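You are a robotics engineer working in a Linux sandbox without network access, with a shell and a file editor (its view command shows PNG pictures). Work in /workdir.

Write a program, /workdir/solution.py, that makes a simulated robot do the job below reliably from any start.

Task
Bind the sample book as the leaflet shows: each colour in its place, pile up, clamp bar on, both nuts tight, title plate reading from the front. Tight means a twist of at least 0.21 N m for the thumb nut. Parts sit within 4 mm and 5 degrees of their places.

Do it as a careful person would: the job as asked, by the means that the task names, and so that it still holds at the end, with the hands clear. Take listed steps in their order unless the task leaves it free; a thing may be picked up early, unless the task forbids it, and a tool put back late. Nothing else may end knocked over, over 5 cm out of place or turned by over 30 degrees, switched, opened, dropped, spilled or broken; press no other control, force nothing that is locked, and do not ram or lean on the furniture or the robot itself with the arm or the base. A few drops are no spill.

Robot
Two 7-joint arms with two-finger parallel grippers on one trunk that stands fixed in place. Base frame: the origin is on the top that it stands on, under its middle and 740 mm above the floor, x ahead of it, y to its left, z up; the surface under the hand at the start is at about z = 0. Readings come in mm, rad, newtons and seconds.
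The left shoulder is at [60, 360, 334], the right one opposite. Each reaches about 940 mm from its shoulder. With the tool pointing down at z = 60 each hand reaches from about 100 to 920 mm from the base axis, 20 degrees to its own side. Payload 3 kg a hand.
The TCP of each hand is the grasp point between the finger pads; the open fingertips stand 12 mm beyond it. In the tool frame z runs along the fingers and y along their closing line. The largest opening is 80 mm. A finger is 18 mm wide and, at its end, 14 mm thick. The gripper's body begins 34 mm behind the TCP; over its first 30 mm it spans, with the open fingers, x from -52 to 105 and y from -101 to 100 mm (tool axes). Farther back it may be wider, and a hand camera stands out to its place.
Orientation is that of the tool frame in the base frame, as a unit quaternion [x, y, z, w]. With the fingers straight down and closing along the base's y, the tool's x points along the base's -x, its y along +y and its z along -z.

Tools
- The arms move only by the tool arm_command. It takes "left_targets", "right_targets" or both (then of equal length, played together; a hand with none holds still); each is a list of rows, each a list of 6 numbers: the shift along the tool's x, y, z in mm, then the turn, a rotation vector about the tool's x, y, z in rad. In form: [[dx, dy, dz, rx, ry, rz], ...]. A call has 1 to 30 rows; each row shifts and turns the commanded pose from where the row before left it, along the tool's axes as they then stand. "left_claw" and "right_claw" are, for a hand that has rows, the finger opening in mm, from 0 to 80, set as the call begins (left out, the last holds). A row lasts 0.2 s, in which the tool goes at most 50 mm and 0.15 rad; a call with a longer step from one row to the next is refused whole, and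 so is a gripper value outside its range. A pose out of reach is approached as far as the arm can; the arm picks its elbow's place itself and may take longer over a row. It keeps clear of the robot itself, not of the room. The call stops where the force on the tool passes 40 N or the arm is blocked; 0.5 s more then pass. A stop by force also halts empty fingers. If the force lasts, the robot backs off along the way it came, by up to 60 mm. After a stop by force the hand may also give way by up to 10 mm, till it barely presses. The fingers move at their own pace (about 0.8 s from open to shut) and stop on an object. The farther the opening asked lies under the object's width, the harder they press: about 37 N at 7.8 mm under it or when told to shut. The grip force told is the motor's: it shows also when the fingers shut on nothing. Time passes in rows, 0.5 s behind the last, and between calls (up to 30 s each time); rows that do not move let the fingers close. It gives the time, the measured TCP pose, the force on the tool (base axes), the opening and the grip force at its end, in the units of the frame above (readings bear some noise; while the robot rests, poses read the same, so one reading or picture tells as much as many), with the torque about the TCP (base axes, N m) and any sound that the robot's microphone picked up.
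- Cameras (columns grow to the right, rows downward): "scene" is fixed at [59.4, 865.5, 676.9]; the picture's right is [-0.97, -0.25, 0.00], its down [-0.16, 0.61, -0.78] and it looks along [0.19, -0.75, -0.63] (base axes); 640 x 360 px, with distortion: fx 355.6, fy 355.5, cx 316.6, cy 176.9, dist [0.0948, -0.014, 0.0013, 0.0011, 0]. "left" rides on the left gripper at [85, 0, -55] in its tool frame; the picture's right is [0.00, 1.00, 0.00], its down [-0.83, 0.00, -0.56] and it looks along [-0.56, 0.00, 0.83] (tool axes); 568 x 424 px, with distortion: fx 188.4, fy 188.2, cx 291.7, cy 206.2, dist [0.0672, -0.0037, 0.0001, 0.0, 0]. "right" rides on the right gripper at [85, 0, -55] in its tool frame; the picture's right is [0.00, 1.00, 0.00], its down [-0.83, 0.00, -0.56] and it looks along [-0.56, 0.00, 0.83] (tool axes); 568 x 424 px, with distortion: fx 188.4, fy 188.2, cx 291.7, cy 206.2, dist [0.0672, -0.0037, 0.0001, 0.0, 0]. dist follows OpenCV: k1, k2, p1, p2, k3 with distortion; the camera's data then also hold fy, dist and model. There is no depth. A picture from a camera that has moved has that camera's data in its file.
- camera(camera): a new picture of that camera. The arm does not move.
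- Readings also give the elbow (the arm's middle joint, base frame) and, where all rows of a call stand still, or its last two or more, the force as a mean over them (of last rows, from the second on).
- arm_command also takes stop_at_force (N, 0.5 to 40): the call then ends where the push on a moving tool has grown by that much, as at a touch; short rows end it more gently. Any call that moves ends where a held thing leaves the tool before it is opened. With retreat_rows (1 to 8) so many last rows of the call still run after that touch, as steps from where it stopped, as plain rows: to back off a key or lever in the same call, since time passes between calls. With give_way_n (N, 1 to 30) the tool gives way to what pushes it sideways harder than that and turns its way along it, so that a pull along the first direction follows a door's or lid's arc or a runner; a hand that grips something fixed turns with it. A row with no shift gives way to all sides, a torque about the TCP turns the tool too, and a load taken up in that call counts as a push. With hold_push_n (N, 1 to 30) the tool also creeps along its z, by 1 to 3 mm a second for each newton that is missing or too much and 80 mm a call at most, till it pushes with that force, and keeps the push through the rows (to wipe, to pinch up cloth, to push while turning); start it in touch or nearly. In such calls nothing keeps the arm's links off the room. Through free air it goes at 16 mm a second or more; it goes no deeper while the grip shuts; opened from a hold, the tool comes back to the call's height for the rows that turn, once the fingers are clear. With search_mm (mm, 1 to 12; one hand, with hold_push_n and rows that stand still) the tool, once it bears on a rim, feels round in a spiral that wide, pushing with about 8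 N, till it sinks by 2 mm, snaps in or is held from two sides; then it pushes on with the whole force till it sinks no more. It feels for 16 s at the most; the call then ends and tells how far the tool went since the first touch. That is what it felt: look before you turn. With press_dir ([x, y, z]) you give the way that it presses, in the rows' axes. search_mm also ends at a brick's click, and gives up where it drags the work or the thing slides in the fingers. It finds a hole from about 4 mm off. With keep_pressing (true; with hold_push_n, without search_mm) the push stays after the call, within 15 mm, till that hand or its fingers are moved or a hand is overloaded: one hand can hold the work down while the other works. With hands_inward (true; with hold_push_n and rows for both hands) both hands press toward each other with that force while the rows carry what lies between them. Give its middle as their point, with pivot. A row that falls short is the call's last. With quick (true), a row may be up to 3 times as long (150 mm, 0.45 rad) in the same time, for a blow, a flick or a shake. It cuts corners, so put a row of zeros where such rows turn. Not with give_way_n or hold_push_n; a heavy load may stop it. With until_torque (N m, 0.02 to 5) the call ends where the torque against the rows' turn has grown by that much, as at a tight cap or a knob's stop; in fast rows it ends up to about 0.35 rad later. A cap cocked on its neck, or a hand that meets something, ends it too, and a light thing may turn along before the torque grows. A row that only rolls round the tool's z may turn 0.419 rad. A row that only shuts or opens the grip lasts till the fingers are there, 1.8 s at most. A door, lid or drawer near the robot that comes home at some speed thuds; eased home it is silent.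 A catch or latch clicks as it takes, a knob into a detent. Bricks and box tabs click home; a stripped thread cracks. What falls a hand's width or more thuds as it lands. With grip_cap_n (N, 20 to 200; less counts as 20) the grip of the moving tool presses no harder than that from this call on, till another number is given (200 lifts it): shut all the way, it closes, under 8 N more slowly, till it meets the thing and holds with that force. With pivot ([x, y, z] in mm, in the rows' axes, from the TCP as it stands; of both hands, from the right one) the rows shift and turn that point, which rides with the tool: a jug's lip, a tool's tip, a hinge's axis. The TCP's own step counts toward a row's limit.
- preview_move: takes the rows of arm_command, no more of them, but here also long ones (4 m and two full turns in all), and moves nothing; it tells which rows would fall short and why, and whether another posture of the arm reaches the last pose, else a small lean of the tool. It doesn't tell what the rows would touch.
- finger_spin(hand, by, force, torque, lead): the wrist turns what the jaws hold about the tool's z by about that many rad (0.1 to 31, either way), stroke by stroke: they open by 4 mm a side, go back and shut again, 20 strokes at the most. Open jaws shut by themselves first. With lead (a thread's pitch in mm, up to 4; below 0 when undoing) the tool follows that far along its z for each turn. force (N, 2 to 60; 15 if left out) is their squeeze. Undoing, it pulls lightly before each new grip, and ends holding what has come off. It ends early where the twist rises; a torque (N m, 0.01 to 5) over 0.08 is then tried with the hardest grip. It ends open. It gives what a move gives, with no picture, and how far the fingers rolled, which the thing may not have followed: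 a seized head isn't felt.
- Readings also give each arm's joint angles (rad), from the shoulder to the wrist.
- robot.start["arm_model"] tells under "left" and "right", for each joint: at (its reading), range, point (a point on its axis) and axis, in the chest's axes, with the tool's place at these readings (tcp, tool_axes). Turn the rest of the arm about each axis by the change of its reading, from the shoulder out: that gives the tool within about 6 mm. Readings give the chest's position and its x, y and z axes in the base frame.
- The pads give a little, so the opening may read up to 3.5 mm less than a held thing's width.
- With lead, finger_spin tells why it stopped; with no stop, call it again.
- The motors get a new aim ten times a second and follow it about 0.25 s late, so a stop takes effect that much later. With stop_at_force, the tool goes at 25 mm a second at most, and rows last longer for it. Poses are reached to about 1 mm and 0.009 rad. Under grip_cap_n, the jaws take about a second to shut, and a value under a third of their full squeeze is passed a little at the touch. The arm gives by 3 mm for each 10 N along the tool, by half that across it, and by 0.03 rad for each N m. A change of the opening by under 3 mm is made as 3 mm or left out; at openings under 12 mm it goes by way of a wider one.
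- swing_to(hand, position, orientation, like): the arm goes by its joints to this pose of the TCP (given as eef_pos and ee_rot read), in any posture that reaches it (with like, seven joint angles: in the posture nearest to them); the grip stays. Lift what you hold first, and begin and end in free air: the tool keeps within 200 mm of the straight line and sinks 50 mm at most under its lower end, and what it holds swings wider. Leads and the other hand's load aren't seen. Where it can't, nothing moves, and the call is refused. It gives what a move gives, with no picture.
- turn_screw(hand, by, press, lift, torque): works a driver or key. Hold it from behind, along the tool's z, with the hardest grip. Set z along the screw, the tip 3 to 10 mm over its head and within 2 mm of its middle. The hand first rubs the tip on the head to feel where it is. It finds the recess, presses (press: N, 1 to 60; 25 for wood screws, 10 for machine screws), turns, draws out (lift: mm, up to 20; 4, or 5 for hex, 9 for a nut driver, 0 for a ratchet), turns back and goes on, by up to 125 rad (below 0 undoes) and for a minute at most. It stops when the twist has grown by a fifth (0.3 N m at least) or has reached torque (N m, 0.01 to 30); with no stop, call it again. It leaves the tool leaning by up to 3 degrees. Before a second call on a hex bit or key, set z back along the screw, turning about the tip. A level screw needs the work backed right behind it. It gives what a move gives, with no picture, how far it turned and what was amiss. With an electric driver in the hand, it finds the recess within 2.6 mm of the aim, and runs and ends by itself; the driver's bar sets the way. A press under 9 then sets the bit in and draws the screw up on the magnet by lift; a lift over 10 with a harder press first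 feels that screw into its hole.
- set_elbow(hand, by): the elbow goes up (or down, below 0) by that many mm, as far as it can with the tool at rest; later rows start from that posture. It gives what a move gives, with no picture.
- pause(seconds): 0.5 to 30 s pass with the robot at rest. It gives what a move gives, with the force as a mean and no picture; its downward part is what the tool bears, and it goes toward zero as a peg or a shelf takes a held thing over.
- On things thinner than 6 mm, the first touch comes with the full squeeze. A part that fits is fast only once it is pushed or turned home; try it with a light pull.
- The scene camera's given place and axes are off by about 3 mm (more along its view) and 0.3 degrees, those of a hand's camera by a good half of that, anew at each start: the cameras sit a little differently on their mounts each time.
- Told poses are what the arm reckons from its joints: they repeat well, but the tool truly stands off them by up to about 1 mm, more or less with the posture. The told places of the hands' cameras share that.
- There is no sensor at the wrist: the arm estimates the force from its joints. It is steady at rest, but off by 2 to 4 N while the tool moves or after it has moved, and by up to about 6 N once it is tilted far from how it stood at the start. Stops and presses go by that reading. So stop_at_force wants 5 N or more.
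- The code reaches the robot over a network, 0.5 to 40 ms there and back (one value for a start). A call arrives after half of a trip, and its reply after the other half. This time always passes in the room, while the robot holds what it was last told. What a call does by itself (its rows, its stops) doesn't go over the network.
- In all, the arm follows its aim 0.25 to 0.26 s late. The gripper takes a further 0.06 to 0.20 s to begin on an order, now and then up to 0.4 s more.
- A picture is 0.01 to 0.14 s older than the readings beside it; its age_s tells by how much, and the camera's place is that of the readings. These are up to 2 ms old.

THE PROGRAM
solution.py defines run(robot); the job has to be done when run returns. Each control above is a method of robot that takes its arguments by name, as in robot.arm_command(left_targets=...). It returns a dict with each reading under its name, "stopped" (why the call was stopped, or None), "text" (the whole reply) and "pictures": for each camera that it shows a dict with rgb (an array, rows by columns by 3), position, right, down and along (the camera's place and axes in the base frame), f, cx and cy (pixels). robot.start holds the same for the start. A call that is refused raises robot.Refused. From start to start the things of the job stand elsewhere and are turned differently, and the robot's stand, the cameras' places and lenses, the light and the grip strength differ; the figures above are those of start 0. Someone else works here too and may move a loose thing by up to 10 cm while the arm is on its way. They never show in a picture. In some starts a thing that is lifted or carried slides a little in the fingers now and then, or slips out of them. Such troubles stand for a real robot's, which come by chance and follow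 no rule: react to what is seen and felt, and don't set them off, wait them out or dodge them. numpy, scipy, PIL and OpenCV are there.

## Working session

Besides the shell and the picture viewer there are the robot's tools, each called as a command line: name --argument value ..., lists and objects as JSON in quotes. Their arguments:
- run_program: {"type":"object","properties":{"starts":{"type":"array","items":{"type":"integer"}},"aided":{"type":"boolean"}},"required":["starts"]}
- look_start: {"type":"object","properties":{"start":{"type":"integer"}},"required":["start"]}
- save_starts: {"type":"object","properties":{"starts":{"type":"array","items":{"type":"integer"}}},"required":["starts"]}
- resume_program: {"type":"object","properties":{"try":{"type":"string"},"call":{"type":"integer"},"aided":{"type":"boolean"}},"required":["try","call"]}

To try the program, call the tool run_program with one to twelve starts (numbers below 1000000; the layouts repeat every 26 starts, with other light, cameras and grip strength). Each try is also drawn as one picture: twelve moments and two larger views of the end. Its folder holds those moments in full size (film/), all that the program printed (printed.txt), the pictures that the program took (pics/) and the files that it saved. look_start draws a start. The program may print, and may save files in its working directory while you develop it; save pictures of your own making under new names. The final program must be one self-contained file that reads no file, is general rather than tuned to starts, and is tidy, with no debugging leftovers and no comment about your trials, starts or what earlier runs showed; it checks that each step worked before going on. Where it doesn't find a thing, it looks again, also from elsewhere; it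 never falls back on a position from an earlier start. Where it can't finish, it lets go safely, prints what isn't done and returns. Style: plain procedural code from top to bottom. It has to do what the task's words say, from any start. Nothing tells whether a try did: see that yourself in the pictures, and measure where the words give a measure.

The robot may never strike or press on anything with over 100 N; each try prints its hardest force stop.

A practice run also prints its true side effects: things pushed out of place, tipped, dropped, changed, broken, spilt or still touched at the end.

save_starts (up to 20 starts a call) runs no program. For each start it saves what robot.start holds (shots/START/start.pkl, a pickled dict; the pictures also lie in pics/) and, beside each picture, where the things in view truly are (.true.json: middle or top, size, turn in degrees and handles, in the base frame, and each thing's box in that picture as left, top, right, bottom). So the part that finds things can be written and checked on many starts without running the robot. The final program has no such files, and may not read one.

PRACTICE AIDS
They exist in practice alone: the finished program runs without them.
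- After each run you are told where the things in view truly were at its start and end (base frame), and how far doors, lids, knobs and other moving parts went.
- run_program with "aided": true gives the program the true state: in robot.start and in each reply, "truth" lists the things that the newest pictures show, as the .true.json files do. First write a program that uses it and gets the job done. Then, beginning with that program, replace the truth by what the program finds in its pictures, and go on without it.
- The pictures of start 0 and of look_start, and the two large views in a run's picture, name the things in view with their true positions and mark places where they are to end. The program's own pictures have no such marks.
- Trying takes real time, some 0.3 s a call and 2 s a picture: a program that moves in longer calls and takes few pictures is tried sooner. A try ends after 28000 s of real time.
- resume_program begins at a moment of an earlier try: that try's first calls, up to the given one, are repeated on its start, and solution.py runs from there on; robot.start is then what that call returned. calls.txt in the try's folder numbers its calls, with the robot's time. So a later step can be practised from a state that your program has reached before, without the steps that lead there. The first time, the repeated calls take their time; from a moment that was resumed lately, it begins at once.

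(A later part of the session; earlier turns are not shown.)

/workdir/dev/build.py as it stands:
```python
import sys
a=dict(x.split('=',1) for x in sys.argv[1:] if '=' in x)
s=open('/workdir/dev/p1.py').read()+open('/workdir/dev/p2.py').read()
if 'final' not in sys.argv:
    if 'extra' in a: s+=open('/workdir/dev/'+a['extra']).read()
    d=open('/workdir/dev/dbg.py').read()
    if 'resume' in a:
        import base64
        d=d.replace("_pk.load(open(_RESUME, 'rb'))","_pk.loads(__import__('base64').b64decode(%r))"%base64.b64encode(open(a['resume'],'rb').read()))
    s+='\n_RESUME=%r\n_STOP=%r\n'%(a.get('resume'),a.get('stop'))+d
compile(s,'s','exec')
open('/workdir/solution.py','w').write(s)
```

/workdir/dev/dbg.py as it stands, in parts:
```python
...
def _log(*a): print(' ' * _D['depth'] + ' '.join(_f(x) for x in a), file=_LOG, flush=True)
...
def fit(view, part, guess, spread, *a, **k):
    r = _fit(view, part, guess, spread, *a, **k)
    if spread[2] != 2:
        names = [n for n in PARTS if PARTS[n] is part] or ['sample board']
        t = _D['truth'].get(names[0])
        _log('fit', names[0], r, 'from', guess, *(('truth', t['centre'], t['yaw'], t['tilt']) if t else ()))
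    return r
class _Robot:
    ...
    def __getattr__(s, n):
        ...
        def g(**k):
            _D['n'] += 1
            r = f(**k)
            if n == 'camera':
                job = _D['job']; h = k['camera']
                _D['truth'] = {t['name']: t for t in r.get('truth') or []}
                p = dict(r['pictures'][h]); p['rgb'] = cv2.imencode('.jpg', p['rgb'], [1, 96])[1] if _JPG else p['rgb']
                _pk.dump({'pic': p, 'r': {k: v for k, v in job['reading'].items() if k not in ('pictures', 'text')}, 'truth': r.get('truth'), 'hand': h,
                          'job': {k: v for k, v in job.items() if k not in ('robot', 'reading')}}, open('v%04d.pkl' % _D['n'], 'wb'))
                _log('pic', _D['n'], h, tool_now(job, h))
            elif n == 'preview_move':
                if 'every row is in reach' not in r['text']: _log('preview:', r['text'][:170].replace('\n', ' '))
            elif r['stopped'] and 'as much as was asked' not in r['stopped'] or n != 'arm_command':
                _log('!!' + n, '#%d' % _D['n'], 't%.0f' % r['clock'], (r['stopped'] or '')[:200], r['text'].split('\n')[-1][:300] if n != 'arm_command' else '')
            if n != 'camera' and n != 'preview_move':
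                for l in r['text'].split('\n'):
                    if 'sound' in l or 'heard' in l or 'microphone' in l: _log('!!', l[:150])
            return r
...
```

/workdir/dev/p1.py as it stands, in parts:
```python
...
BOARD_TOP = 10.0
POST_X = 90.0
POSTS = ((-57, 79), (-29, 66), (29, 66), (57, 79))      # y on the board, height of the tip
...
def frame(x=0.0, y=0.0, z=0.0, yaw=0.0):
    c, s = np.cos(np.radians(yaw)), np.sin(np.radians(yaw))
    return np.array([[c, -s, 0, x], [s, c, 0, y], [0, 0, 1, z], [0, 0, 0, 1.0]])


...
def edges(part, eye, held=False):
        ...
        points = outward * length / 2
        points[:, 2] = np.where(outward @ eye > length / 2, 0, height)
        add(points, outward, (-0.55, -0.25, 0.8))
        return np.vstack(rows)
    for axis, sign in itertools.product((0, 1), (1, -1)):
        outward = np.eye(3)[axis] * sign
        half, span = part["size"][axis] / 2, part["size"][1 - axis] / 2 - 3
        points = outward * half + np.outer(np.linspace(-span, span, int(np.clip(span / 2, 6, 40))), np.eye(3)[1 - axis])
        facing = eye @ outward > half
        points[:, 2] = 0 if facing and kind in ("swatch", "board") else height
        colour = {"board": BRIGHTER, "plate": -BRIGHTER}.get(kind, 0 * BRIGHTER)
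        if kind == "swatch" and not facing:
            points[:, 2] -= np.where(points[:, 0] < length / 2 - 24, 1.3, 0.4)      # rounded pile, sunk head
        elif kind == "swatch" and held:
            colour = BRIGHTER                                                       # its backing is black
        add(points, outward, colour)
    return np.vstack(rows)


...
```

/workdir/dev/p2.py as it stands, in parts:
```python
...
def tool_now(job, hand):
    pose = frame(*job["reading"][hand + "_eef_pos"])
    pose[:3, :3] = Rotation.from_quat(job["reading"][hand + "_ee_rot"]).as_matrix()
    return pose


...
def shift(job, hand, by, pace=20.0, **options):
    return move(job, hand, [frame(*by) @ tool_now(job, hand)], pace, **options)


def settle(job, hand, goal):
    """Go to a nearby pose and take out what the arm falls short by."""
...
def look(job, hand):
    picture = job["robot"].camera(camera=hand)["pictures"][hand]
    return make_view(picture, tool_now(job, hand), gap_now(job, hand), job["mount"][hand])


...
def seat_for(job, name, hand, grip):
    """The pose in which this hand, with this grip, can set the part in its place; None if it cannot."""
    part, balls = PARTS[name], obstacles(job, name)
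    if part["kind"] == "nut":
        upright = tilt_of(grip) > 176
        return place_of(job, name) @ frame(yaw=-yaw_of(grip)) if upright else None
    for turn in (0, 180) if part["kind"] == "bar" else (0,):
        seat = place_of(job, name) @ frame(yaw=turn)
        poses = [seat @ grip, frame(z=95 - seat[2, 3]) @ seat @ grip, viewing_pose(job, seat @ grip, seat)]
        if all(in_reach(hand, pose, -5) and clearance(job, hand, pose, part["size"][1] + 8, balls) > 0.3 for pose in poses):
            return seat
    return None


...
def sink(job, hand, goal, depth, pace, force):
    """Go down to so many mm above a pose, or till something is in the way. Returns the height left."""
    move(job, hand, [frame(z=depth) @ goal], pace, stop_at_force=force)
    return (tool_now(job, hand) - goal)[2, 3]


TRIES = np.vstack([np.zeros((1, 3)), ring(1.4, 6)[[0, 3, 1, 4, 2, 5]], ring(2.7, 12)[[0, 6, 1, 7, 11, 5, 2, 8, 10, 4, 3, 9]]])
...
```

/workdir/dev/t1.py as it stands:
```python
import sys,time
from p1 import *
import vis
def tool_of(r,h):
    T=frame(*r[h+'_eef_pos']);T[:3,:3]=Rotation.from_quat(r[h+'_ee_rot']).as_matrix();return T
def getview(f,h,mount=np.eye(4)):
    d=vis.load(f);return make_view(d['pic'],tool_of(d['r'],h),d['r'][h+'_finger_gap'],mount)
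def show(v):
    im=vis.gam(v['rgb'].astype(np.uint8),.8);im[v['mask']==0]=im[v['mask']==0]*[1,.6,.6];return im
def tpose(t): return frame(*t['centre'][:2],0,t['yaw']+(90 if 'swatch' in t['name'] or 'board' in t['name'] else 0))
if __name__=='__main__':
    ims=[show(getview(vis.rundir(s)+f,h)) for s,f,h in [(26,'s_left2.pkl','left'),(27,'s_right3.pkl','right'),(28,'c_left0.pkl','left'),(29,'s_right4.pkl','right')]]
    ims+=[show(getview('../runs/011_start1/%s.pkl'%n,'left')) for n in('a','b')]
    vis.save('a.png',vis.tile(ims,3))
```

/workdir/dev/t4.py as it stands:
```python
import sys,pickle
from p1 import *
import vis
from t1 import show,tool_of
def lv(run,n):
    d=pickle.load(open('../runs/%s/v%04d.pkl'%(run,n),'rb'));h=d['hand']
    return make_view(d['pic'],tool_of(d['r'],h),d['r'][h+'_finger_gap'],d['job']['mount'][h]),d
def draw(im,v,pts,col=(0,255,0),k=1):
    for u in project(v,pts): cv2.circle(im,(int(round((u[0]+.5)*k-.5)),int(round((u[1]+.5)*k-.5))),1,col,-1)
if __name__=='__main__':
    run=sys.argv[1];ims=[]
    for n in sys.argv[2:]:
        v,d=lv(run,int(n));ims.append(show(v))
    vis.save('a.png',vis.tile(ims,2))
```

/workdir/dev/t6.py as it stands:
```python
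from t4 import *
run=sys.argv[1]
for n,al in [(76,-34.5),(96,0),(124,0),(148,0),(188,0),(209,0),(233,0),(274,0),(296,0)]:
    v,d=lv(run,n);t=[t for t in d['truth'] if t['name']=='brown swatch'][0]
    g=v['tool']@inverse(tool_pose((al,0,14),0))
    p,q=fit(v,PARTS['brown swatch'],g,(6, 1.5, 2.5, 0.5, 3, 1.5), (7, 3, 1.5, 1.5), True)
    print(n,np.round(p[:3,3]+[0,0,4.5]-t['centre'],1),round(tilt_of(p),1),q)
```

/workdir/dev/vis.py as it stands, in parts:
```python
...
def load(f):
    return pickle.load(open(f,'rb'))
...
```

```bash
cd /workdir/dev; python3 - <<'E'
s=open('p1.py').read()
s=s.replace("facing = eye @ outward > half\n","facing = eye @ outward > half + 0.17 * eye[2] * (kind == \"swatch\")\n")
open('p1.py','w').write(s)
s=open('dbg.py').read()
s=s.replace("    if spread[2] != 2:\n","    if spread[2] != 2 and (r[1] > 0.5 or not a):\n")
s=s.replace("_log('!!' + n, '#%d' % _D['n'], 't%.0f' % r['clock'],","_log('!!' + n, '#%d' % _D['n'], 't%.0f' % r['clock'], r['left_eef_pos'], r['right_eef_pos'],")
open('dbg.py','w').write(s)
E
python3 t6.py 015_start0; cd ..; python3 dev/build.py "stop=first nut"
```

```text
76 [-0.3  0.4  1.2] 0.2 0.8936170212765957
96 [-0.3  0.4  0.7] 0.4 0.9722222222222222
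124 [-0.6  0.8  0.6] 0.1 0.9154929577464789
148 [-0.4  0.7  0.6] 0.4 0.9295774647887324
188 [-1.5  0.8  1.1] 0.3 0.9722222222222222
209 [-0.   0.8  0.4] 0.7 0.958904109589041
233 [-0.3  1.1  0.7] 0.5 0.9166666666666666
274 [-0.7  1.   0.4] 0.1 0.8611111111111112
296 [-0.9  1.4  0.8] 0.5 0.9166666666666666
```

run_program --starts '[0]' --aided true

```text
start 0: the program ran to its end; ended at 938 s after 831 calls; force stops 0; side effects: none; picture: runs/016_start0/film.png
truly, at the start (base frame, mm): grey swatch middle [432.0, -229.0, 5.0], turned 3.0 degrees; brown swatch middle [429.0, 148.0, 5.0], turned -90.0 degrees; red swatch middle [396.0, 499.0, 5.0], turned -98.0 degrees; blue swatch middle [340.0, -309.0, 5.0], turned -175.0 degrees; beige swatch middle [554.0, -339.0, 5.0], turned -152.0 degrees; orange swatch middle [467.0, 328.0, 5.0], turned -89.0 degrees; black swatch middle [440.0, 241.0, 5.0], turned -71.0 degrees; yellow swatch middle [221.0, -203.0, 5.0], turned -34.0 degrees; clamp bar middle [348.0, 398.0, 5.0], turned -6.0 degrees; title plate middle [365.0, -505.0, 7.0], turned 125.0 degrees; thumb nut middle [304.0, 232.0, 8.0], turned 94.0 degrees; thumb nut middle [225.0, -293.0, 8.0], turned 59.0 degrees; leaflet middle [629.0, -15.0, 133.0], turned -90.0 degrees; sample board middle [340.0, -15.0, 39.0], turned -90.0 degrees
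truly, at the end (base frame, mm): grey swatch middle [362.0, 27.0, 15.0], turned -90.0 degrees; brown swatch middle [361.0, -58.0, 15.0], turned -91.0 degrees; red swatch middle [373.0, 29.0, 24.0], turned -90.0 degrees; blue swatch middle [373.0, -58.0, 24.0], turned -91.0 degrees; beige swatch middle [384.0, 27.0, 33.0], turned -90.0 degrees; orange swatch middle [384.0, -58.0, 33.0], turned -90.0 degrees; green swatch middle [394.0, 28.0, 42.0], turned -90.0 degrees; purple swatch middle [394.0, -58.0, 42.0], turned -90.0 degrees; black swatch middle [406.0, 28.0, 51.0], turned -90.0 degrees; yellow swatch middle [405.0, -59.0, 51.0], turned -90.0 degrees; clamp bar middle [430.0, -14.0, 61.0], turned -90.0 degrees; title plate middle [365.0, -505.0, 7.0], turned 125.0 degrees; thumb nut middle [304.0, 232.0, 8.0], turned 94.0 degrees; thumb nut middle [225.0, -293.0, 8.0], turned 59.0 degrees; sample board middle [341.0, -15.0, 39.0], turned -90.0 degrees; leaflet middle [629.0, -15.0, 133.0], turned -90.0 degrees
truly, parts that move: kit box inner wall turns from 90 (shut) to 0 (open) degrees: -0 at the start, -0 to -0 on the way, -0 at the end
```

```bash
cd /workdir; grep -v "pic \|^ *>take\|>put_in\|reach_for" runs/016_start0/log.txt | sed 's/ swatch//; s/ from \[[^]]*\]//' | cut -c1-130 | head -190
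```

```text
>get_bearings #0
get_bearings -> True
 loose 14 missing () [340.6 -14.1 -0.0 y0.2 t0.1] [534.2 -16.6 0.0 y0.0 t0.0]
>fit_part brown #63
 take -> (left,[-34.5 0.0 14.0 y-0.1 t-0.0])
  fit brown ([355.4 -13.6 98.2 y0.1 t0.5],0.84) truth (355.00,-14.00,102.00) -90.00 0
  fit sample board ([340.5 -14.3 0.1 y0.2 t0.1],1.00) truth (340.00,-15.00,39.00) -90.00 0
  line_up left brown [-34.5 0.0 14.0 y-0.1 t-0.0] -> None
  >lay_down left brown [-34.5 0.0 14.0 y-0.1 t-0.0] #75
   free_spot brown left [-34.5 0.0 14.0 y-0.1 t-0.0] -> [316.5 152.3 0.0 y-179.6 t0.0]
  lay_down -> None
 put_in -> False
 take -> (left,[0.1 0.2 14.3 y0.1 t0.2])
  fit brown ([320.6 -14.6 99.3 y-0.3 t0.4],0.97) truth (321.00,-15.00,103.00) -90.00 0
  fit sample board ([340.3 -14.1 0.0 y0.2 t0.0],1.00) truth (340.00,-15.00,39.00) -90.00 0
  line_up left brown [0.1 0.2 14.3 y0.1 t0.2] -> ([-1.1 -0.2 13.5 y0.0 t-0.0],[362.4 -57.0 10.1 y0.2 t0.0])
  >thread_on left brown [-1.1 -0.2 13.5 y0.0 t-0.0] [362.4 -57.0 10.1 y0.2 t0.0] #95
   sink left [361.3 -57.2 23.6 y0.3 t-0.1] 48.98 2 6 -> 68.39
   sink left [362.7 -57.2 23.6 y0.3 t-0.1] 48.98 2 6 -> 68.39
   sink left [359.9 -57.2 23.6 y0.3 t-0.1] 48.98 2 6 -> 68.49
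   sink left [362.0 -56.0 23.6 y0.3 t-0.1] 48.98 2 6 -> 68.19
   sink left [360.6 -58.4 23.6 y0.3 t-0.1] 48.98 2 6 -> 68.19
   sink left [360.6 -56.0 23.6 y0.3 t-0.1] 48.98 2 6 -> 68.59
   sink left [362.0 -58.4 23.6 y0.3 t-0.1] 48.98 2 6 -> 68.49
   sink left [364.0 -57.2 23.6 y0.3 t-0.1] 48.98 2 6 -> 67.99
   sink left [358.6 -57.2 23.6 y0.3 t-0.1] 48.98 2 6 -> 48.89
   sink left [358.6 -57.2 23.6 y0.3 t-0.1] -2 4 7 -> 2.09
  thread_on -> True
  fit sample board ([340.4 -14.2 0.0 y0.2 t0.1],1.00) truth (340.00,-15.00,39.00) -90.00 0
  fit brown ([360.6 -57.6 10.3 y0.2 t0.8],0.86) truth (360.00,-58.00,16.00) -90.00 0
  sits left brown [362.4 -57.0 10.1 y0.2 t0.0] -> True
 put_in -> True
fit_part -> True
>fit_part grey #139
 take -> (right,[-0.4 -0.1 13.7 y0.3 t0.2])
  fit grey ([319.5 -14.7 99.9 y0.8 t0.5],0.88) truth (321.00,-14.00,103.00) -89.00 1
  fit sample board ([339.6 -15.1 0.2 y-0.1 t0.0],1.00) truth (340.00,-15.00,39.00) -90.00 0
  line_up right grey [-0.4 -0.1 13.7 y0.3 t0.2] -> ([0.3 -0.4 12.5 y0.1 t-0.2],[361.7 27.8 10.2 y-0.1 t0.0])
  >thread_on right grey [0.3 -0.4 12.5 y0.1 t-0.2] [361.7 27.8 10.2 y-0.1 t0.0] #154
   sink right [362.0 27.5 22.7 y0.0 t-0.2] 49.00 2 6 -> 68.49
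   sink right [363.4 27.5 22.7 y0.0 t-0.2] 49.00 2 6 -> 68.79
   sink right [360.6 27.5 22.7 y0.0 t-0.2] 49.00 2 6 -> 67.89
   sink right [362.7 28.7 22.7 y0.0 t-0.2] 49.00 2 6 -> 68.59
   sink right [361.3 26.3 22.7 y0.0 t-0.2] 49.00 2 6 -> 49.39
   sink right [361.3 26.3 22.7 y0.0 t-0.2] -2 4 7 -> 1.79
  thread_on -> True
  fit sample board ([340.1 -15.2 0.2 y-0.4 t0.0],1.00) truth (340.00,-15.00,39.00) -90.00 0
  fit grey ([361.4 26.8 10.2 y0.0 t0.7],0.92) truth (361.00,27.00,16.00) -90.00 0
  sits right grey [361.7 27.8 10.2 y-0.1 t0.0] -> True
 put_in -> True
fit_part -> True
>fit_part blue #184
 take -> (left,[-0.8 -0.1 13.5 y0.2 t0.0])
  fit blue ([320.4 -14.8 100.8 y0.9 t0.4],0.83) truth (322.00,-15.00,104.00) -89.00 0
  fit sample board ([340.8 -14.5 0.2 y-0.1 t0.0],1.00) truth (340.00,-15.00,39.00) -90.00 0
  line_up left blue [-0.8 -0.1 13.5 y0.2 t0.0] -> ([-0.2 -0.2 12.3 y-1.4 t0.1],[373.7 -57.5 19.2 y-0.1 t0.0])
  >thread_on left blue [-0.2 -0.2 12.3 y-1.4 t0.1] [373.7 -57.5 19.2 y-0.1 t0.0] #201
   sink left [373.5 -57.7 31.5 y-1.5 t0.0] 39.98 2 6 -> 59.89
   sink left [374.9 -57.7 31.5 y-1.5 t0.0] 39.98 2 6 -> 59.89
   sink left [372.1 -57.7 31.5 y-1.5 t0.0] 39.98 2 6 -> 59.39
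   sink left [374.2 -56.5 31.5 y-1.5 t0.0] 39.98 2 6 -> 59.69
   sink left [372.8 -58.9 31.5 y-1.5 t0.0] 39.98 2 6 -> 58.89
   sink left [372.8 -56.5 31.5 y-1.5 t0.0] 39.98 2 6 -> 59.19
   sink left [374.2 -58.9 31.5 y-1.5 t0.0] 39.98 2 6 -> 58.79
   sink left [376.2 -57.7 31.5 y-1.5 t0.0] 39.98 2 6 -> 58.59
   sink left [370.8 -57.7 31.5 y-1.5 t0.0] 39.98 2 6 -> 58.59
   sink left [375.8 -56.4 31.5 y-1.5 t0.0] 39.98 2 6 -> 58.89
   sink left [371.1 -59.1 31.5 y-1.5 t0.0] 39.98 2 6 -> 58.19
   sink left [375.8 -59.1 31.5 y-1.5 t0.0] 39.98 2 6 -> 58.89
   sink left [371.1 -56.4 31.5 y-1.5 t0.0] 39.98 2 6 -> 58.59
   sink left [374.8 -55.4 31.5 y-1.5 t0.0] 39.98 2 6 -> 58.69
   sink left [372.1 -60.0 31.5 y-1.5 t0.0] 39.98 2 6 -> 58.79
   sink left [374.8 -60.0 31.5 y-1.5 t0.0] 39.98 2 6 -> 58.29
   sink left [372.1 -55.4 31.5 y-1.5 t0.0] 39.98 2 6 -> 57.69
   sink left [373.5 -55.0 31.5 y-1.5 t0.0] 39.98 2 6 -> 57.99
   sink left [373.5 -60.4 31.5 y-1.5 t0.0] 39.98 2 6 -> 58.19
  thread_on -> False
  fit blue ([322.2 -13.0 97.9 y-0.6 t2.4],0.98) truth (324.00,-13.00,101.00) -91.00 2
  fit sample board ([340.7 -14.4 0.1 y-0.1 t0.0],1.00) truth (340.00,-15.00,39.00) -90.00 0
  line_up left blue [-0.2 -0.2 12.3 y-1.4 t0.1] -> ([0.2 -0.2 12.3 y-1.0 t2.4],[373.6 -57.5 19.2 y-0.1 t0.0])
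  >thread_on left blue [0.2 -0.2 12.3 y-1.0 t2.4] [373.6 -57.5 19.2 y-0.1 t0.0] #289
   sink left [373.8 -57.6 31.4 y-1.1 t2.4] 39.98 2 6 -> 60.28
   sink left [375.2 -57.6 31.4 y-1.1 t2.4] 39.98 2 6 -> 60.38
   sink left [372.4 -57.6 31.4 y-1.1 t2.4] 39.98 2 6 -> 60.38
   sink left [374.5 -56.4 31.4 y-1.1 t2.4] 39.98 2 6 -> 60.58
   sink left [373.1 -58.9 31.4 y-1.1 t2.4] 39.98 2 6 -> 60.38
   sink left [373.1 -56.4 31.4 y-1.1 t2.4] 39.98 2 6 -> 60.38
   sink left [374.5 -58.9 31.4 y-1.1 t2.4] 39.98 2 6 -> 59.78
   sink left [376.5 -57.6 31.4 y-1.1 t2.4] 39.98 2 6 -> 59.98
   sink left [371.1 -57.6 31.4 y-1.1 t2.4] 39.98 2 6 -> 59.48
   sink left [376.2 -56.3 31.4 y-1.1 t2.4] 39.98 2 6 -> 59.58
   sink left [371.5 -59.0 31.4 y-1.1 t2.4] 39.98 2 6 -> 59.88
   sink left [376.2 -59.0 31.4 y-1.1 t2.4] 39.98 2 6 -> 59.88
   sink left [371.5 -56.3 31.4 y-1.1 t2.4] 39.98 2 6 -> 59.58
   sink left [375.2 -55.3 31.4 y-1.1 t2.4] 39.98 2 6 -> 58.98
   sink left [372.5 -60.0 31.4 y-1.1 t2.4] 39.98 2 6 -> 59.38
   sink left [375.2 -60.0 31.4 y-1.1 t2.4] 39.98 2 6 -> 59.58
   sink left [372.5 -55.3 31.4 y-1.1 t2.4] 39.98 2 6 -> 59.58
   sink left [373.8 -54.9 31.4 y-1.1 t2.4] 39.98 2 6 -> 59.48
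   sink left [373.8 -60.3 31.4 y-1.1 t2.4] 39.98 2 6 -> 59.28
  thread_on -> False
  fit blue ([325.9 -14.4 98.5 y-0.3 t0.8],0.97) truth (327.00,-15.00,102.00) -90.00 1
  fit sample board ([340.8 -14.3 -0.0 y-0.1 t0.1],1.00) truth (341.00,-15.00,39.00) -90.00 0
  line_up left blue [0.2 -0.2 12.3 y-1.0 t2.4] -> ([-0.4 -0.1 12.5 y-0.9 t3.3],[373.7 -57.3 19.0 y-0.1 t0.1])
  >thread_on left blue [-0.4 -0.1 12.5 y-0.9 t3.3] [373.7 -57.3 19.0 y-0.1 t0.1] #377
   sink left [373.3 -57.5 31.5 y-0.9 t3.3] 39.97 2 6 -> 60.39
   sink left [374.7 -57.5 31.5 y-0.9 t3.3] 39.97 2 6 -> 59.99
   sink left [371.9 -57.5 31.5 y-0.9 t3.3] 39.97 2 6 -> 60.19
   sink left [374.0 -56.3 31.5 y-0.9 t3.3] 39.97 2 6 -> 60.39
   sink left [372.6 -58.7 31.5 y-0.9 t3.3] 39.97 2 6 -> 59.69
   sink left [372.6 -56.3 31.5 y-0.9 t3.3] 39.97 2 6 -> 60.19
   sink left [374.0 -58.7 31.5 y-0.9 t3.3] 39.97 2 6 -> 59.69
   sink left [376.0 -57.5 31.5 y-0.9 t3.3] 39.97 2 6 -> 60.09
   sink left [370.6 -57.5 31.5 y-0.9 t3.3] 39.97 2 6 -> 40.39
   sink left [370.6 -57.5 31.5 y-0.9 t3.3] -2 4 7 -> 2.29
   sink left [370.6 -57.5 31.5 y-0.9 t3.3] -2 4 12 -> 1.99
  thread_on -> True
  fit sample board ([340.8 -14.3 -0.1 y-0.0 t0.0],1.00) truth (341.00,-15.00,39.00) -90.00 0
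  fit blue ([372.3 -57.6 19.2 y-0.2 t0.4],0.78) truth (372.00,-58.00,25.00) -90.00 0
  sits left blue [373.7 -57.3 19.0 y-0.1 t0.1] -> True
 put_in -> True
fit_part -> True
>fit_part red #420
 take -> (left,[0.3 0.4 13.5 y-0.0 t-0.1])
  fit red ([319.3 -13.9 97.4 y-0.1 t0.7],0.94) truth (319.00,-14.00,101.00) -90.00 0
  fit sample board ([341.0 -14.4 0.1 y-0.0 t0.1],1.00) truth (341.00,-15.00,39.00) -90.00 0
  line_up left red [0.3 0.4 13.5 y-0.0 t-0.1] -> ([-0.2 -0.1 12.8 y-0.1 t-0.3],[374.0 28.6 19.1 y-0.0 t0.1])
  >thread_on left red [-0.2 -0.1 12.8 y-0.1 t-0.3] [374.0 28.6 19.1 y-0.0 t0.1] #436
   sink left [373.8 28.4 31.9 y-0.1 t-0.4] 39.97 2 6 -> 60.39
   sink left [375.2 28.4 31.9 y-0.1 t-0.4] 39.97 2 6 -> 60.19
   sink left [372.4 28.4 31.9 y-0.1 t-0.4] 39.97 2 6 -> 38.59
   sink left [372.4 28.4 31.9 y-0.1 t-0.4] -2 4 7 -> 1.89
  thread_on -> True
  fit sample board ([341.1 -14.6 0.3 y-0.1 t0.1],1.00) truth (341.00,-15.00,39.00) -90.00 0
  fit red ([372.6 28.7 20.5 y0.3 t0.3],0.78) truth (373.00,28.00,25.00) -90.00 0
  sits left red [374.0 28.6 19.1 y-0.0 t0.1] -> True
 put_in -> True
fit_part -> True
>fit_part orange #457
 take -> (left,[-0.4 -0.2 14.5 y-0.1 t-0.0])
  fit orange ([320.0 -14.0 99.3 y-0.4 t0.7],0.96) truth (321.00,-14.00,102.00) -90.00 0
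  fit sample board ([341.1 -14.4 0.2 y-0.1 t0.0],1.00) truth (341.00,-15.00,39.00) -90.00 0
  line_up left orange [-0.4 -0.2 14.5 y-0.1 t-0.0] -> ([-0.3 -0.3 12.8 y0.1 t-0.7],[385.0 -57.5 28.3 y-0.1 t0.0])
  >thread_on left orange [-0.3 -0.3 12.8 y0.1 t-0.7] [385.0 -57.5 28.3 y-0.1 t0.0] #484
   sink left [384.8 -57.8 41.1 y-0.0 t-0.7] 30.96 2 6 -> 51.25
   sink left [386.2 -57.8 41.1 y-0.0 t-0.7] 30.96 2 6 -> 51.55
   sink left [383.4 -57.8 41.1 y-0.0 t-0.7] 30.96 2 6 -> 51.35
   sink left [385.5 -56.6 41.1 y-0.0 t-0.7] 30.96 2 6 -> 51.05
   sink left [384.1 -59.0 41.1 y-0.0 t-0.7] 30.96 2 6 -> 51.35
   sink left [384.1 -56.6 41.1 y-0.0 t-0.7] 30.96 2 6 -> 51.05
   sink left [385.5 -59.0 41.1 y-0.0 t-0.7] 30.96 2 6 -> 51.05
   sink left [387.5 -57.8 41.1 y-0.0 t-0.7] 30.96 2 6 -> 51.45
   sink left [382.1 -57.8 41.1 y-0.0 t-0.7] 30.96 2 6 -> 30.55
   sink left [382.1 -57.8 41.1 y-0.0 t-0.7] -2 4 7 -> 2.95
   sink left [382.1 -57.8 41.1 y-0.0 t-0.7] -2 4 12 -> 2.05
  thread_on -> True
  fit sample board ([341.0 -14.4 0.1 y-0.1 t0.0],1.00) truth (341.00,-15.00,39.00) -90.00 0
  fit orange ([382.1 -57.2 30.2 y0.2 t0.5],0.86) truth (383.00,-58.00,34.00) -90.00 0
  sits left orange [385.0 -57.5 28.3 y-0.1 t0.0] -> False
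 put_in -> True
fit_part -> True
>fit_part beige #524
 take -> (right,[-0.3 0.2 14.1 y-0.3 t-0.5])
  fit beige ([318.7 -14.5 101.1 y-0.8 t0.8],0.92) truth (320.00,-14.00,105.00) -91.00 0
  fit sample board ([340.3 -15.3 -0.0 y-0.4 t0.0],1.00) truth (341.00,-15.00,39.00) -90.00 0
  line_up right beige [-0.3 0.2 14.1 y-0.3 t-0.5] -> ([-0.6 -0.3 13.3 y0.7 t-0.9],[384.6 27.5 28.0 y-0.4 t0.0])
  >thread_on right beige [-0.6 -0.3 13.3 y0.7 t-0.9] [384.6 27.5 28.0 y-0.4 t0.0] #539
   sink right [384.0 27.1 41.2 y0.3 t-0.9] 31.00 2 6 -> 50.95
   sink right [385.4 27.1 41.2 y0.3 t-0.9] 31.00 2 6 -> 50.75
   sink right [382.6 27.1 41.2 y0.3 t-0.9] 31.00 2 6 -> 50.85
   sink right [384.7 28.3 41.2 y0.3 t-0.9] 31.00 2 6 -> 50.85
   sink right [383.3 25.9 41.2 y0.3 t-0.9] 31.00 2 6 -> 50.45
   sink right [383.3 28.3 41.2 y0.3 t-0.9] 31.00 2 6 -> 50.95
   sink right [384.7 25.9 41.2 y0.3 t-0.9] 31.00 2 6 -> 50.75
   sink right [386.7 27.1 41.2 y0.3 t-0.9] 31.00 2 6 -> 50.55
   sink right [381.3 27.1 41.2 y0.3 t-0.9] 31.00 2 6 -> 30.95
   sink right [381.3 27.1 41.2 y0.3 t-0.9] -2 4 7 -> 2.35
   sink right [381.3 27.1 41.2 y0.3 t-0.9] -2 4 12 -> 1.65
  thread_on -> True
  fit sample board ([340.5 -15.3 0.3 y-0.4 t0.0],1.00) truth (341.00,-15.00,39.00) -90.00 0
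  fit beige ([380.9 26.6 30.8 y-0.5 t0.7],0.86) truth (383.00,28.00,34.00) -90.00 0
  sits right beige [384.6 27.5 28.0 y-0.4 t0.0] -> False
 put_in -> True
fit_part -> True
>fit_part purple #580
 take -> (right,[9.4 0.3 14.5 y0.1 t0.0])
  fit purple ([310.0 -15.7 100.9 y-0.6 t0.3],0.83) truth (311.00,-15.00,105.00) -90.00 1
  fit sample board ([340.7 -15.4 0.1 y-0.4 t0.0],1.00) truth (341.00,-15.00,39.00) -90.00 0
  line_up right purple [9.4 0.3 14.5 y0.1 t0.0] -> ([9.3 -0.4 13.2 y-0.0 t-0.3],[395.4 -58.7 37.1 y-0.4 t0.0])
  >thread_on right purple [9.3 -0.4 13.2 y-0.0 t-0.3] [395.4 -58.7 37.1 y-0.4 t0.0] #594
```

```bash
cd /workdir; tail -42 runs/016_start0/log.txt | grep -v "pic \|^ *>take\|>put_in\|reach_for" | sed 's/ swatch//; s/ from \[[^]]*\]//' | cut -c1-150 | tail -22; wc -l runs/016_start0/calls.txt; python3 -c "
import pickle;print(pickle.load(open('runs/016_start0/state_first_nut.pkl','rb'))['n'])"; tail -12 runs/016_start0/calls.txt
cd dev; python3 - <<'E'
s=open('p1.py').read()
s=s.replace("POST_X = 90.0","POST_X = 89.0").replace("24, 1.3, 0.4)","24, 0.6, 0.2)")
open('p1.py','w').write(s)
s=open('p2.py').read()
s=s.replace('''poses = [seat @ grip, frame(z=95''','''poses = [frame(z=2) @ seat @ grip, frame(z=95''')
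open('p2.py','w').write(s)
E
cat > x1.py <<'E'

def screw_on(job, hand, name, grip, seat):
    goal = seat @ grip
    for x, y in [(0,0),(1,0),(-1,0),(0,1),(0,-1),(2,0),(-2,0),(0,2),(0,-2),(3,0),(-3,0),(0,3),(0,-3)]:
        aim = frame(x, y) @ goal
        settle(job, hand, frame(z=19) @ aim)
        h = sink(job, hand, aim, 0, 1.5, 6)
        look(job, hand)
        _log(x, y, tool_now(job, hand), job['reading'][hand + '_wrist_force'], [(t['centre'], t['tilt']) for t in job['robot'].camera(camera=hand)['truth'] if 'nut' in t['name'] and t['centre'][2] > 40])
        shift(job, hand, (0, 0, 19 - h), 5)
    raise SystemExit
E
cd ..; python3 dev/build.py resume=runs/016_start0/state_first_nut.pkl extra=x1.py
```

```text
 put_in -> True
fit_part -> True
>fit_part clamp bar #787
 take -> (left,[19.0 0.8 14.4 y-0.0 t0.0])
  fit clamp bar ([341.2 26.5 97.1 y-89.9 t0.2],0.87) truth (341.00,26.00,103.00) -90.00 0
  fit sample board ([341.4 -14.7 -0.4 y-0.2 t0.1],1.00) truth (341.00,-15.00,39.00) -90.00 0
  line_up left clamp bar [19.0 0.8 14.4 y-0.0 t0.0] -> ([19.0 0.4 14.8 y-0.3 t-0.0],[431.4 -15.1 54.6 y-90.2 t0.1])
  >thread_on left clamp bar [19.0 0.4 14.8 y-0.3 t-0.0] [431.4 -15.1 54.6 y-90.2 t0.1] #801
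   sink left [431.7 -34.1 69.4 y-90.5 t0.1] 3.95 2 6 -> 23.77
   sink left [433.1 -34.1 69.4 y-90.5 t0.1] 3.95 2 6 -> 23.47
   sink left [430.3 -34.1 69.4 y-90.5 t0.1] 3.95 2 6 -> 22.97
   sink left [432.4 -32.9 69.4 y-90.5 t0.1] 3.95 2 6 -> 23.57
   sink left [431.0 -35.3 69.4 y-90.5 t0.1] 3.95 2 6 -> 23.57
   sink left [431.0 -32.9 69.4 y-90.5 t0.1] 3.95 2 6 -> 4.57
   sink left [431.0 -32.9 69.4 y-90.5 t0.1] -2 4 7 -> 0.97
  thread_on -> True
  fit sample board ([341.8 -13.9 -0.3 y-0.1 t0.1],0.88) truth (341.00,-15.00,39.00) -90.00 0
  fit clamp bar ([430.8 -13.5 55.0 y-90.1 t1.1],0.91) truth (430.00,-14.00,61.00) -90.00 0
  sits left clamp bar [431.4 -15.1 54.6 y-90.2 t0.1] -> True
 put_in -> True
fit_part -> True
cpu 57.05
831 runs/016_start0/calls.txt
831
820 923.6 s arm_command
821 925.0 s arm_command
822 926.0 s arm_command
823 926.7 s arm_command
824 929.8 s arm_command
825 930.9 s arm_command
826 931.8 s arm_command
827 933.3 s arm_command
828 934.6 s arm_command
829 934.7 s preview_move
830 938.0 s arm_command
831 938.0 s camera
```

resume_program --try "016_start0" --call 831 --aided true

```text
start 0: the program ran to its end; ended at 1020 s after 98 calls; force stops 0; side effects: wj nut is still touched; picture: runs/017_start0/film.png
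truly, at the start (base frame, mm): grey swatch middle [432.0, -229.0, 5.0], turned 3.0 degrees; brown swatch middle [429.0, 148.0, 5.0], turned -90.0 degrees; red swatch middle [396.0, 499.0, 5.0], turned -98.0 degrees; blue swatch middle [340.0, -309.0, 5.0], turned -175.0 degrees; beige swatch middle [554.0, -339.0, 5.0], turned -152.0 degrees; orange swatch middle [467.0, 328.0, 5.0], turned -89.0 degrees; black swatch middle [440.0, 241.0, 5.0], turned -71.0 degrees; yellow swatch middle [221.0, -203.0, 5.0], turned -34.0 degrees; clamp bar middle [348.0, 398.0, 5.0], turned -6.0 degrees; title plate middle [365.0, -505.0, 7.0], turned 125.0 degrees; thumb nut middle [304.0, 232.0, 8.0], turned 94.0 degrees; thumb nut middle [225.0, -293.0, 8.0], turned 59.0 degrees; leaflet middle [629.0, -15.0, 133.0], turned -90.0 degrees; sample board middle [340.0, -15.0, 39.0], turned -90.0 degrees
truly, at the end (base frame, mm): grey swatch middle [361.0, 28.0, 15.0], turned -90.0 degrees; brown swatch middle [359.0, -57.0, 15.0], turned -91.0 degrees; red swatch middle [371.0, 30.0, 24.0], turned -90.0 degrees; blue swatch middle [371.0, -57.0, 24.0], turned -91.0 degrees; beige swatch middle [382.0, 29.0, 33.0], turned -90.0 degrees; orange swatch middle [382.0, -57.0, 33.0], turned -90.0 degrees; green swatch middle [392.0, 29.0, 42.0], turned -90.0 degrees; purple swatch middle [392.0, -57.0, 42.0], turned -90.0 degrees; black swatch middle [404.0, 29.0, 51.0], turned -90.0 degrees; yellow swatch middle [403.0, -58.0, 51.0], turned -90.0 degrees; clamp bar middle [428.0, -14.0, 61.0], turned -90.0 degrees; title plate middle [365.0, -505.0, 7.0], turned 125.0 degrees; thumb nut middle [304.0, 232.0, 8.0], turned 94.0 degrees; thumb nut middle [430.0, -76.0, 92.0], turned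 -158.0 degrees; sample board middle [340.0, -14.0, 39.0], turned -90.0 degrees; leaflet middle [629.0, -15.0, 133.0], turned -90.0 degrees
```

```bash
cd /workdir; grep -v "pic \|sink" runs/017_start0/log.txt | cut -c1-190; ls runs/017_start0; cd dev; python3 t4.py 017_start0 $(ls ../runs/017_start0 | grep "^v" | sed 's/v0*//;s/.pkl//' | sed -n '1,3p;5p' | tr '\n' ' ')
```

```text
>fit_part first nut #832
 >take first nut #832
  reach_for first nut -> (left,[0.0 0.0 15.0 y-150.0 t-0.0],47.40)
 take -> (left,[0.1 -0.4 14.9 y-150.3 t-0.3])
 >put_in left first nut [0.1 -0.4 14.9 y-150.3 t-0.3] #841
  fit first nut ([317.7 -14.0 97.5 y150.2 t0.4],0.61) from [318.9 -14.5 98.6 y150.2 t0.3]
  fit first nut ([315.3 -14.0 99.0 y150.2 t0.8],0.59) from [313.9 -14.5 98.5 y150.2 t0.3]
  fit first nut ([320.4 -13.7 96.2 y150.4 t3.7],0.61) from [320.4 -14.5 98.7 y150.4 t6.2]
  fit first nut ([312.4 -14.3 100.6 y150.4 t2.9],0.57) from [312.3 -14.5 98.6 y150.3 t5.8]
  fit first nut ([317.3 -13.5 97.9 y150.4 t3.1],0.57) from [315.4 -14.5 98.6 y150.4 t6.2]
  fit sample board ([341.9 -14.2 -0.1 y-0.1 t0.0],1.00) from [341.8 -13.9 0.0 y-0.1 t0.0] truth (341.00,-15.00,39.00) -90.00 0
  line_up left first nut [0.1 -0.4 14.9 y-150.3 t-0.3] -> ([1.4 -0.2 16.0 y-0.0 t0.0],[430.7 -71.4 65.0 y-0.1 t0.0])
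  >screw_on left first nut [1.4 -0.2 16.0 y-0.0 t0.0] [430.7 -71.4 65.0 y-0.1 t0.0] #845
   0 0 [431.7 -72.1 93.0 y0.3 t0.0] (-2.40,0.90,0.20) (((430.00,-73.00,85.00),1))
   1 0 [433.3 -71.4 94.3 y-0.1 t-0.3] (-2.40,0.00,0.90) (((431.00,-72.00,86.00),0))
   -1 0 [431.3 -71.6 87.5 y-0.2 t-0.1] (-1.80,-0.40,3.30) (((429.00,-72.00,79.00),0))
   0 1 [432.8 -70.3 94.1 y-0.2 t0.3] (-2.60,-0.60,2.40) (((431.00,-71.00,86.00),0))
   0 -1 [432.1 -72.2 94.1 y-0.1 t-0.1] (-2.10,1.60,1.90) (((430.00,-73.00,86.00),0))
   2 0 [434.2 -71.7 94.2 y-0.2 t0.3] (-1.50,-0.50,1.60) (((432.00,-72.00,86.00),0))
   -2 0 [431.0 -71.7 87.4 y-0.3 t0.1] (-0.80,-0.20,2.20) (((429.00,-72.00,79.00),0))
   0 2 [432.5 -69.8 94.2 y0.2 t0.1] (-2.20,-0.30,1.70) (((431.00,-70.00,86.00),0))
   0 -2 [431.9 -73.9 94.3 y-0.3 t-0.2] (-2.10,1.60,0.80) (((430.00,-74.00,86.00),0))
   3 0 [435.3 -71.7 94.2 y-0.5 t0.3] (-2.60,0.50,2.00) (((433.00,-72.00,86.00),0))
   -3 0 [430.0 -71.8 87.5 y-0.2 t0.0] (0.00,0.10,2.90) (((428.00,-72.00,79.00),0))
   0 3 [432.8 -68.5 94.2 y-0.2 t0.0] (-2.10,0.50,2.20) (((431.00,-69.00,86.00),0))
   0 -3 [432.2 -75.6 94.3 y-0.2 t0.0] (-0.80,-0.60,2.30) (((430.00,-76.00,86.00),0))
cpu 4.47
calls.txt
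film
film.png
log.txt
pics
printed.txt
solution.py
state_first_nut.pkl
v0835.pkl
v0844.pkl
v0849.pkl
v0850.pkl
v0854.pkl
v0855.pkl
v0859.pkl
v0860.pkl
v0865.pkl
v0866.pkl
v0871.pkl
v0872.pkl
v0877.pkl
v0878.pkl
v0883.pkl
v0884.pkl
v0891.pkl
v0892.pkl
v0899.pkl
v0900.pkl
v0907.pkl
v0908.pkl
v0915.pkl
v0916.pkl
v0921.pkl
v0922.pkl
v0927.pkl
v0928.pkl
```

View /workdir/dev/a.png

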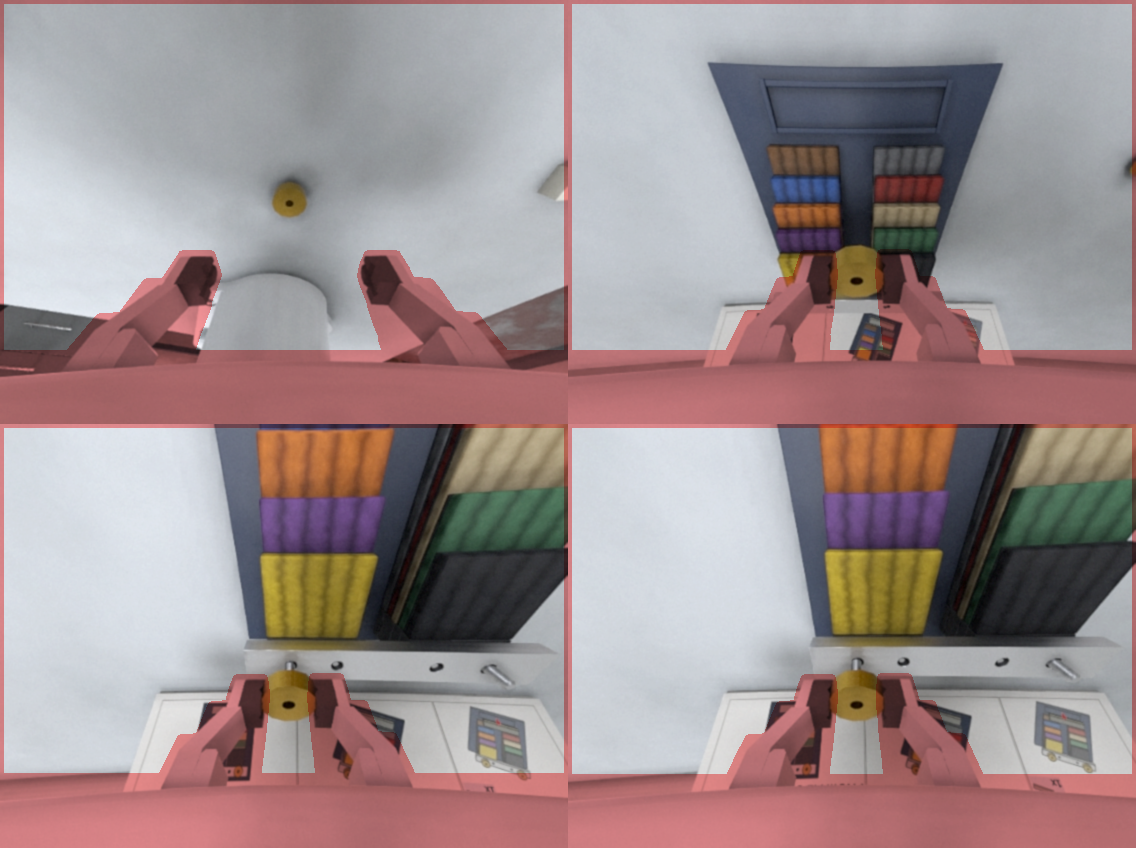

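```bash
cd /workdir/dev; sed -i 's/POST_X = 89.0/POST_X = 88.0/' p1.py
cat > x1.py <<'E'

def nuts(job, hand):
    return [(t['name'], t['centre'], t['yaw'], t['tilt']) for t in job['robot'].camera(camera=hand)['truth'] if 'nut' in t['name'] and t['centre'][2] > 40 or 'board' in t['name']]

def screw_on(job, hand, name, grip, seat):
    goal = seat @ grip
    for x, y, _ in TRIES:
        aim = frame(x, y) @ goal
        settle(job, hand, frame(z=19) @ aim)
        h = sink(job, hand, aim, 0, 1.5, 6)
        if h < 10: break
        shift(job, hand, (0, 0, 19 - h), 5)
    _log(str(nuts(job, hand)))
    for k in range(5):
        r = job['reading'] = job['robot'].finger_spin(hand=hand, by=12, force=15, torque=0.3, lead=1.0)
        _log(r['text'], str(nuts(job, hand)))
    raise SystemExit
E
cd ..; python3 dev/build.py resume=runs/016_start0/state_first_nut.pkl extra=x1.py
```

```text
(no output)
```

resume_program --try "016_start0" --call 831 --aided true

```text
start 0: the program ran to its end; ended at 995 s after 30 calls; force stops 0; side effects: wj book is still touched; picture: runs/018_start0/film.png
truly, at the start (base frame, mm): grey swatch middle [432.0, -229.0, 5.0], turned 3.0 degrees; brown swatch middle [429.0, 148.0, 5.0], turned -90.0 degrees; red swatch middle [396.0, 499.0, 5.0], turned -98.0 degrees; blue swatch middle [340.0, -309.0, 5.0], turned -175.0 degrees; beige swatch middle [554.0, -339.0, 5.0], turned -152.0 degrees; orange swatch middle [467.0, 328.0, 5.0], turned -89.0 degrees; black swatch middle [440.0, 241.0, 5.0], turned -71.0 degrees; yellow swatch middle [221.0, -203.0, 5.0], turned -34.0 degrees; clamp bar middle [348.0, 398.0, 5.0], turned -6.0 degrees; title plate middle [365.0, -505.0, 7.0], turned 125.0 degrees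; thumb nut middle [304.0, 232.0, 8.0], turned 94.0 degrees; thumb nut middle [225.0, -293.0, 8.0], turned 59.0 degrees; leaflet middle [629.0, -15.0, 133.0], turned -90.0 degrees; sample board middle [340.0, -15.0, 39.0], turned -90.0 degrees
truly, at the end (base frame, mm): grey swatch middle [359.0, 28.0, 15.0], turned -91.0 degrees; brown swatch middle [356.0, -58.0, 15.0], turned -91.0 degrees; red swatch middle [370.0, 29.0, 24.0], turned -91.0 degrees; blue swatch middle [368.0, -58.0, 24.0], turned -91.0 degrees; beige swatch middle [381.0, 27.0, 33.0], turned -91.0 degrees; orange swatch middle [379.0, -58.0, 33.0], turned -91.0 degrees; green swatch middle [391.0, 28.0, 42.0], turned -91.0 degrees; purple swatch middle [389.0, -58.0, 42.0], turned -91.0 degrees; black swatch middle [402.0, 28.0, 51.0], turned -91.0 degrees; yellow swatch middle [400.0, -59.0, 51.0], turned -91.0 degrees; clamp bar middle [426.0, -15.0, 61.0], turned -91.0 degrees; title plate middle [365.0, -505.0, 7.0], turned 125.0 degrees; thumb nut middle [304.0, 232.0, 8.0], turned 94.0 degrees; thumb nut middle [389.0, -66.0, 63.0], turned -143.0 degrees; sample board middle [337.0, -14.0, 39.0], turned -91.0 degrees; leaflet middle [629.0, -15.0, 133.0], turned -90.0 degrees
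```

```bash
cd /workdir; grep -v "pic \|^right_\|^chest\|elbow\|fit first\|joint\|ee_rot" runs/018_start0/log.txt | cut -c1-420
```

```text
>fit_part first nut #832
 >take first nut #832
  reach_for first nut -> (left,[0.0 0.0 15.0 y-150.0 t-0.0],47.40)
 take -> (left,[0.2 0.2 14.6 y-150.1 t-0.4])
 >put_in left first nut [0.2 0.2 14.6 y-150.1 t-0.4] #844
  fit sample board ([341.7 -13.9 0.1 y-0.1 t0.0],1.00) from [341.8 -13.9 0.0 y-0.1 t0.0] truth (341.00,-15.00,39.00) -90.00 0
  line_up left first nut [0.2 0.2 14.6 y-150.1 t-0.4] -> ([-6.5 -0.0 18.9 y0.0 t0.0],[429.5 -71.1 65.2 y-0.1 t0.0])
  >screw_on left first nut [-6.5 -0.0 18.9 y0.0 t0.0] [429.5 -71.1 65.2 y-0.1 t0.0] #848
   sink left [423.0 -71.1 84.1 y-0.1 t-0.0] 0 1.50 6 -> 9.32
   [('thumb nut', [421.0, -71.0, 86.0], -157.0, 1), ('sample board', [341.0, -15.0, 39.0], -90.0, 0)]
   !!finger_spin #852 t987 (424.40,-71.50,91.10) (249.00,-712.60,340.80) the grip shut on nothing stopped: the grip shut on nothing
   clock: 986.8
left_eef_pos: [424.4, -71.5, 91.1]
left_wrist_force: [-0.3, 0.0, 0.8]
left_mean force: [-0.17, 0.1, 1.53]
left_ft_torque: [0.06, 0.0, -0.04]
left_finger_gap: 0.0
left_grip_force: 0.1
fingers rolled: 4.887
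strokes: 2
stopped: the grip shut on nothing [('thumb nut', [389.0, -66.0, 63.0], -143.0, 180), ('sample board', [337.0, -14.0, 39.0], -91.0, 0)]
   !!finger_spin #854 t989 (424.40,-71.50,91.10) (249.00,-712.60,340.80) the jaws are shut, and hold nothing stopped: the jaws are shut, and hold nothing
   clock: 988.8
left_eef_pos: [424.4, -71.5, 91.1]
left_wrist_force: [-0.2, 0.1, 0.8]
left_mean force: [-0.23, 0.06, 0.81]
left_ft_torque: [0.08, 0.0, -0.06]
left_finger_gap: 0.0
left_grip_force: 0.0
fingers rolled: 0.0
strokes: 0
stopped: the jaws are shut, and hold nothing [('thumb nut', [389.0, -66.0, 63.0], -143.0, 180), ('sample board', [337.0, -14.0, 39.0], -91.0, 0)]
   !!finger_spin #856 t991 (424.40,-71.50,91.10) (249.00,-712.60,340.80) the jaws are shut, and hold nothing stopped: the jaws are shut, and hold nothing
   clock: 990.8
left_eef_pos: [424.4, -71.5, 91.1]
left_wrist_force: [-0.2, 0.1, 0.8]
left_mean force: [-0.21, 0.06, 0.8]
left_ft_torque: [0.06, 0.02, -0.05]
left_finger_gap: 0.0
left_grip_force: 0.1
fingers rolled: 0.0
strokes: 0
stopped: the jaws are shut, and hold nothing [('thumb nut', [389.0, -66.0, 63.0], -143.0, 180), ('sample board', [337.0, -14.0, 39.0], -91.0, 0)]
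   !!finger_spin #858 t993 (424.40,-71.50,91.10) (249.00,-712.60,340.80) the jaws are shut, and hold nothing stopped: the jaws are shut, and hold nothing
   clock: 992.9
left_eef_pos: [424.4, -71.5, 91.1]
left_wrist_force: [-0.2, 0.2, 0.9]
left_mean force: [-0.17, 0.07, 0.8]
left_ft_torque: [0.04, 0.01, -0.05]
left_finger_gap: 0.0
left_grip_force: 0.2
fingers rolled: 0.0
strokes: 0
stopped: the jaws are shut, and hold nothing [('thumb nut', [389.0, -66.0, 63.0], -143.0, 180), ('sample board', [337.0, -14.0, 39.0], -91.0, 0)]
   !!finger_spin #860 t995 (424.40,-71.50,91.10) (249.00,-712.60,340.80) the jaws are shut, and hold nothing stopped: the jaws are shut, and hold nothing
   clock: 994.9
left_eef_pos: [424.4, -71.5, 91.1]
left_wrist_force: [-0.1, 0.1, 1.0]
left_mean force: [-0.1, 0.09, 0.83]
left_ft_torque: [0.06, 0.02, -0.04]
left_finger_gap: 0.0
left_grip_force: 0.0
fingers rolled: 0.0
strokes: 0
stopped: the jaws are shut, and hold nothing [('thumb nut', [389.0, -66.0, 63.0], -143.0, 180), ('sample board', [337.0, -14.0, 39.0], -91.0, 0)]
cpu 2.76
```

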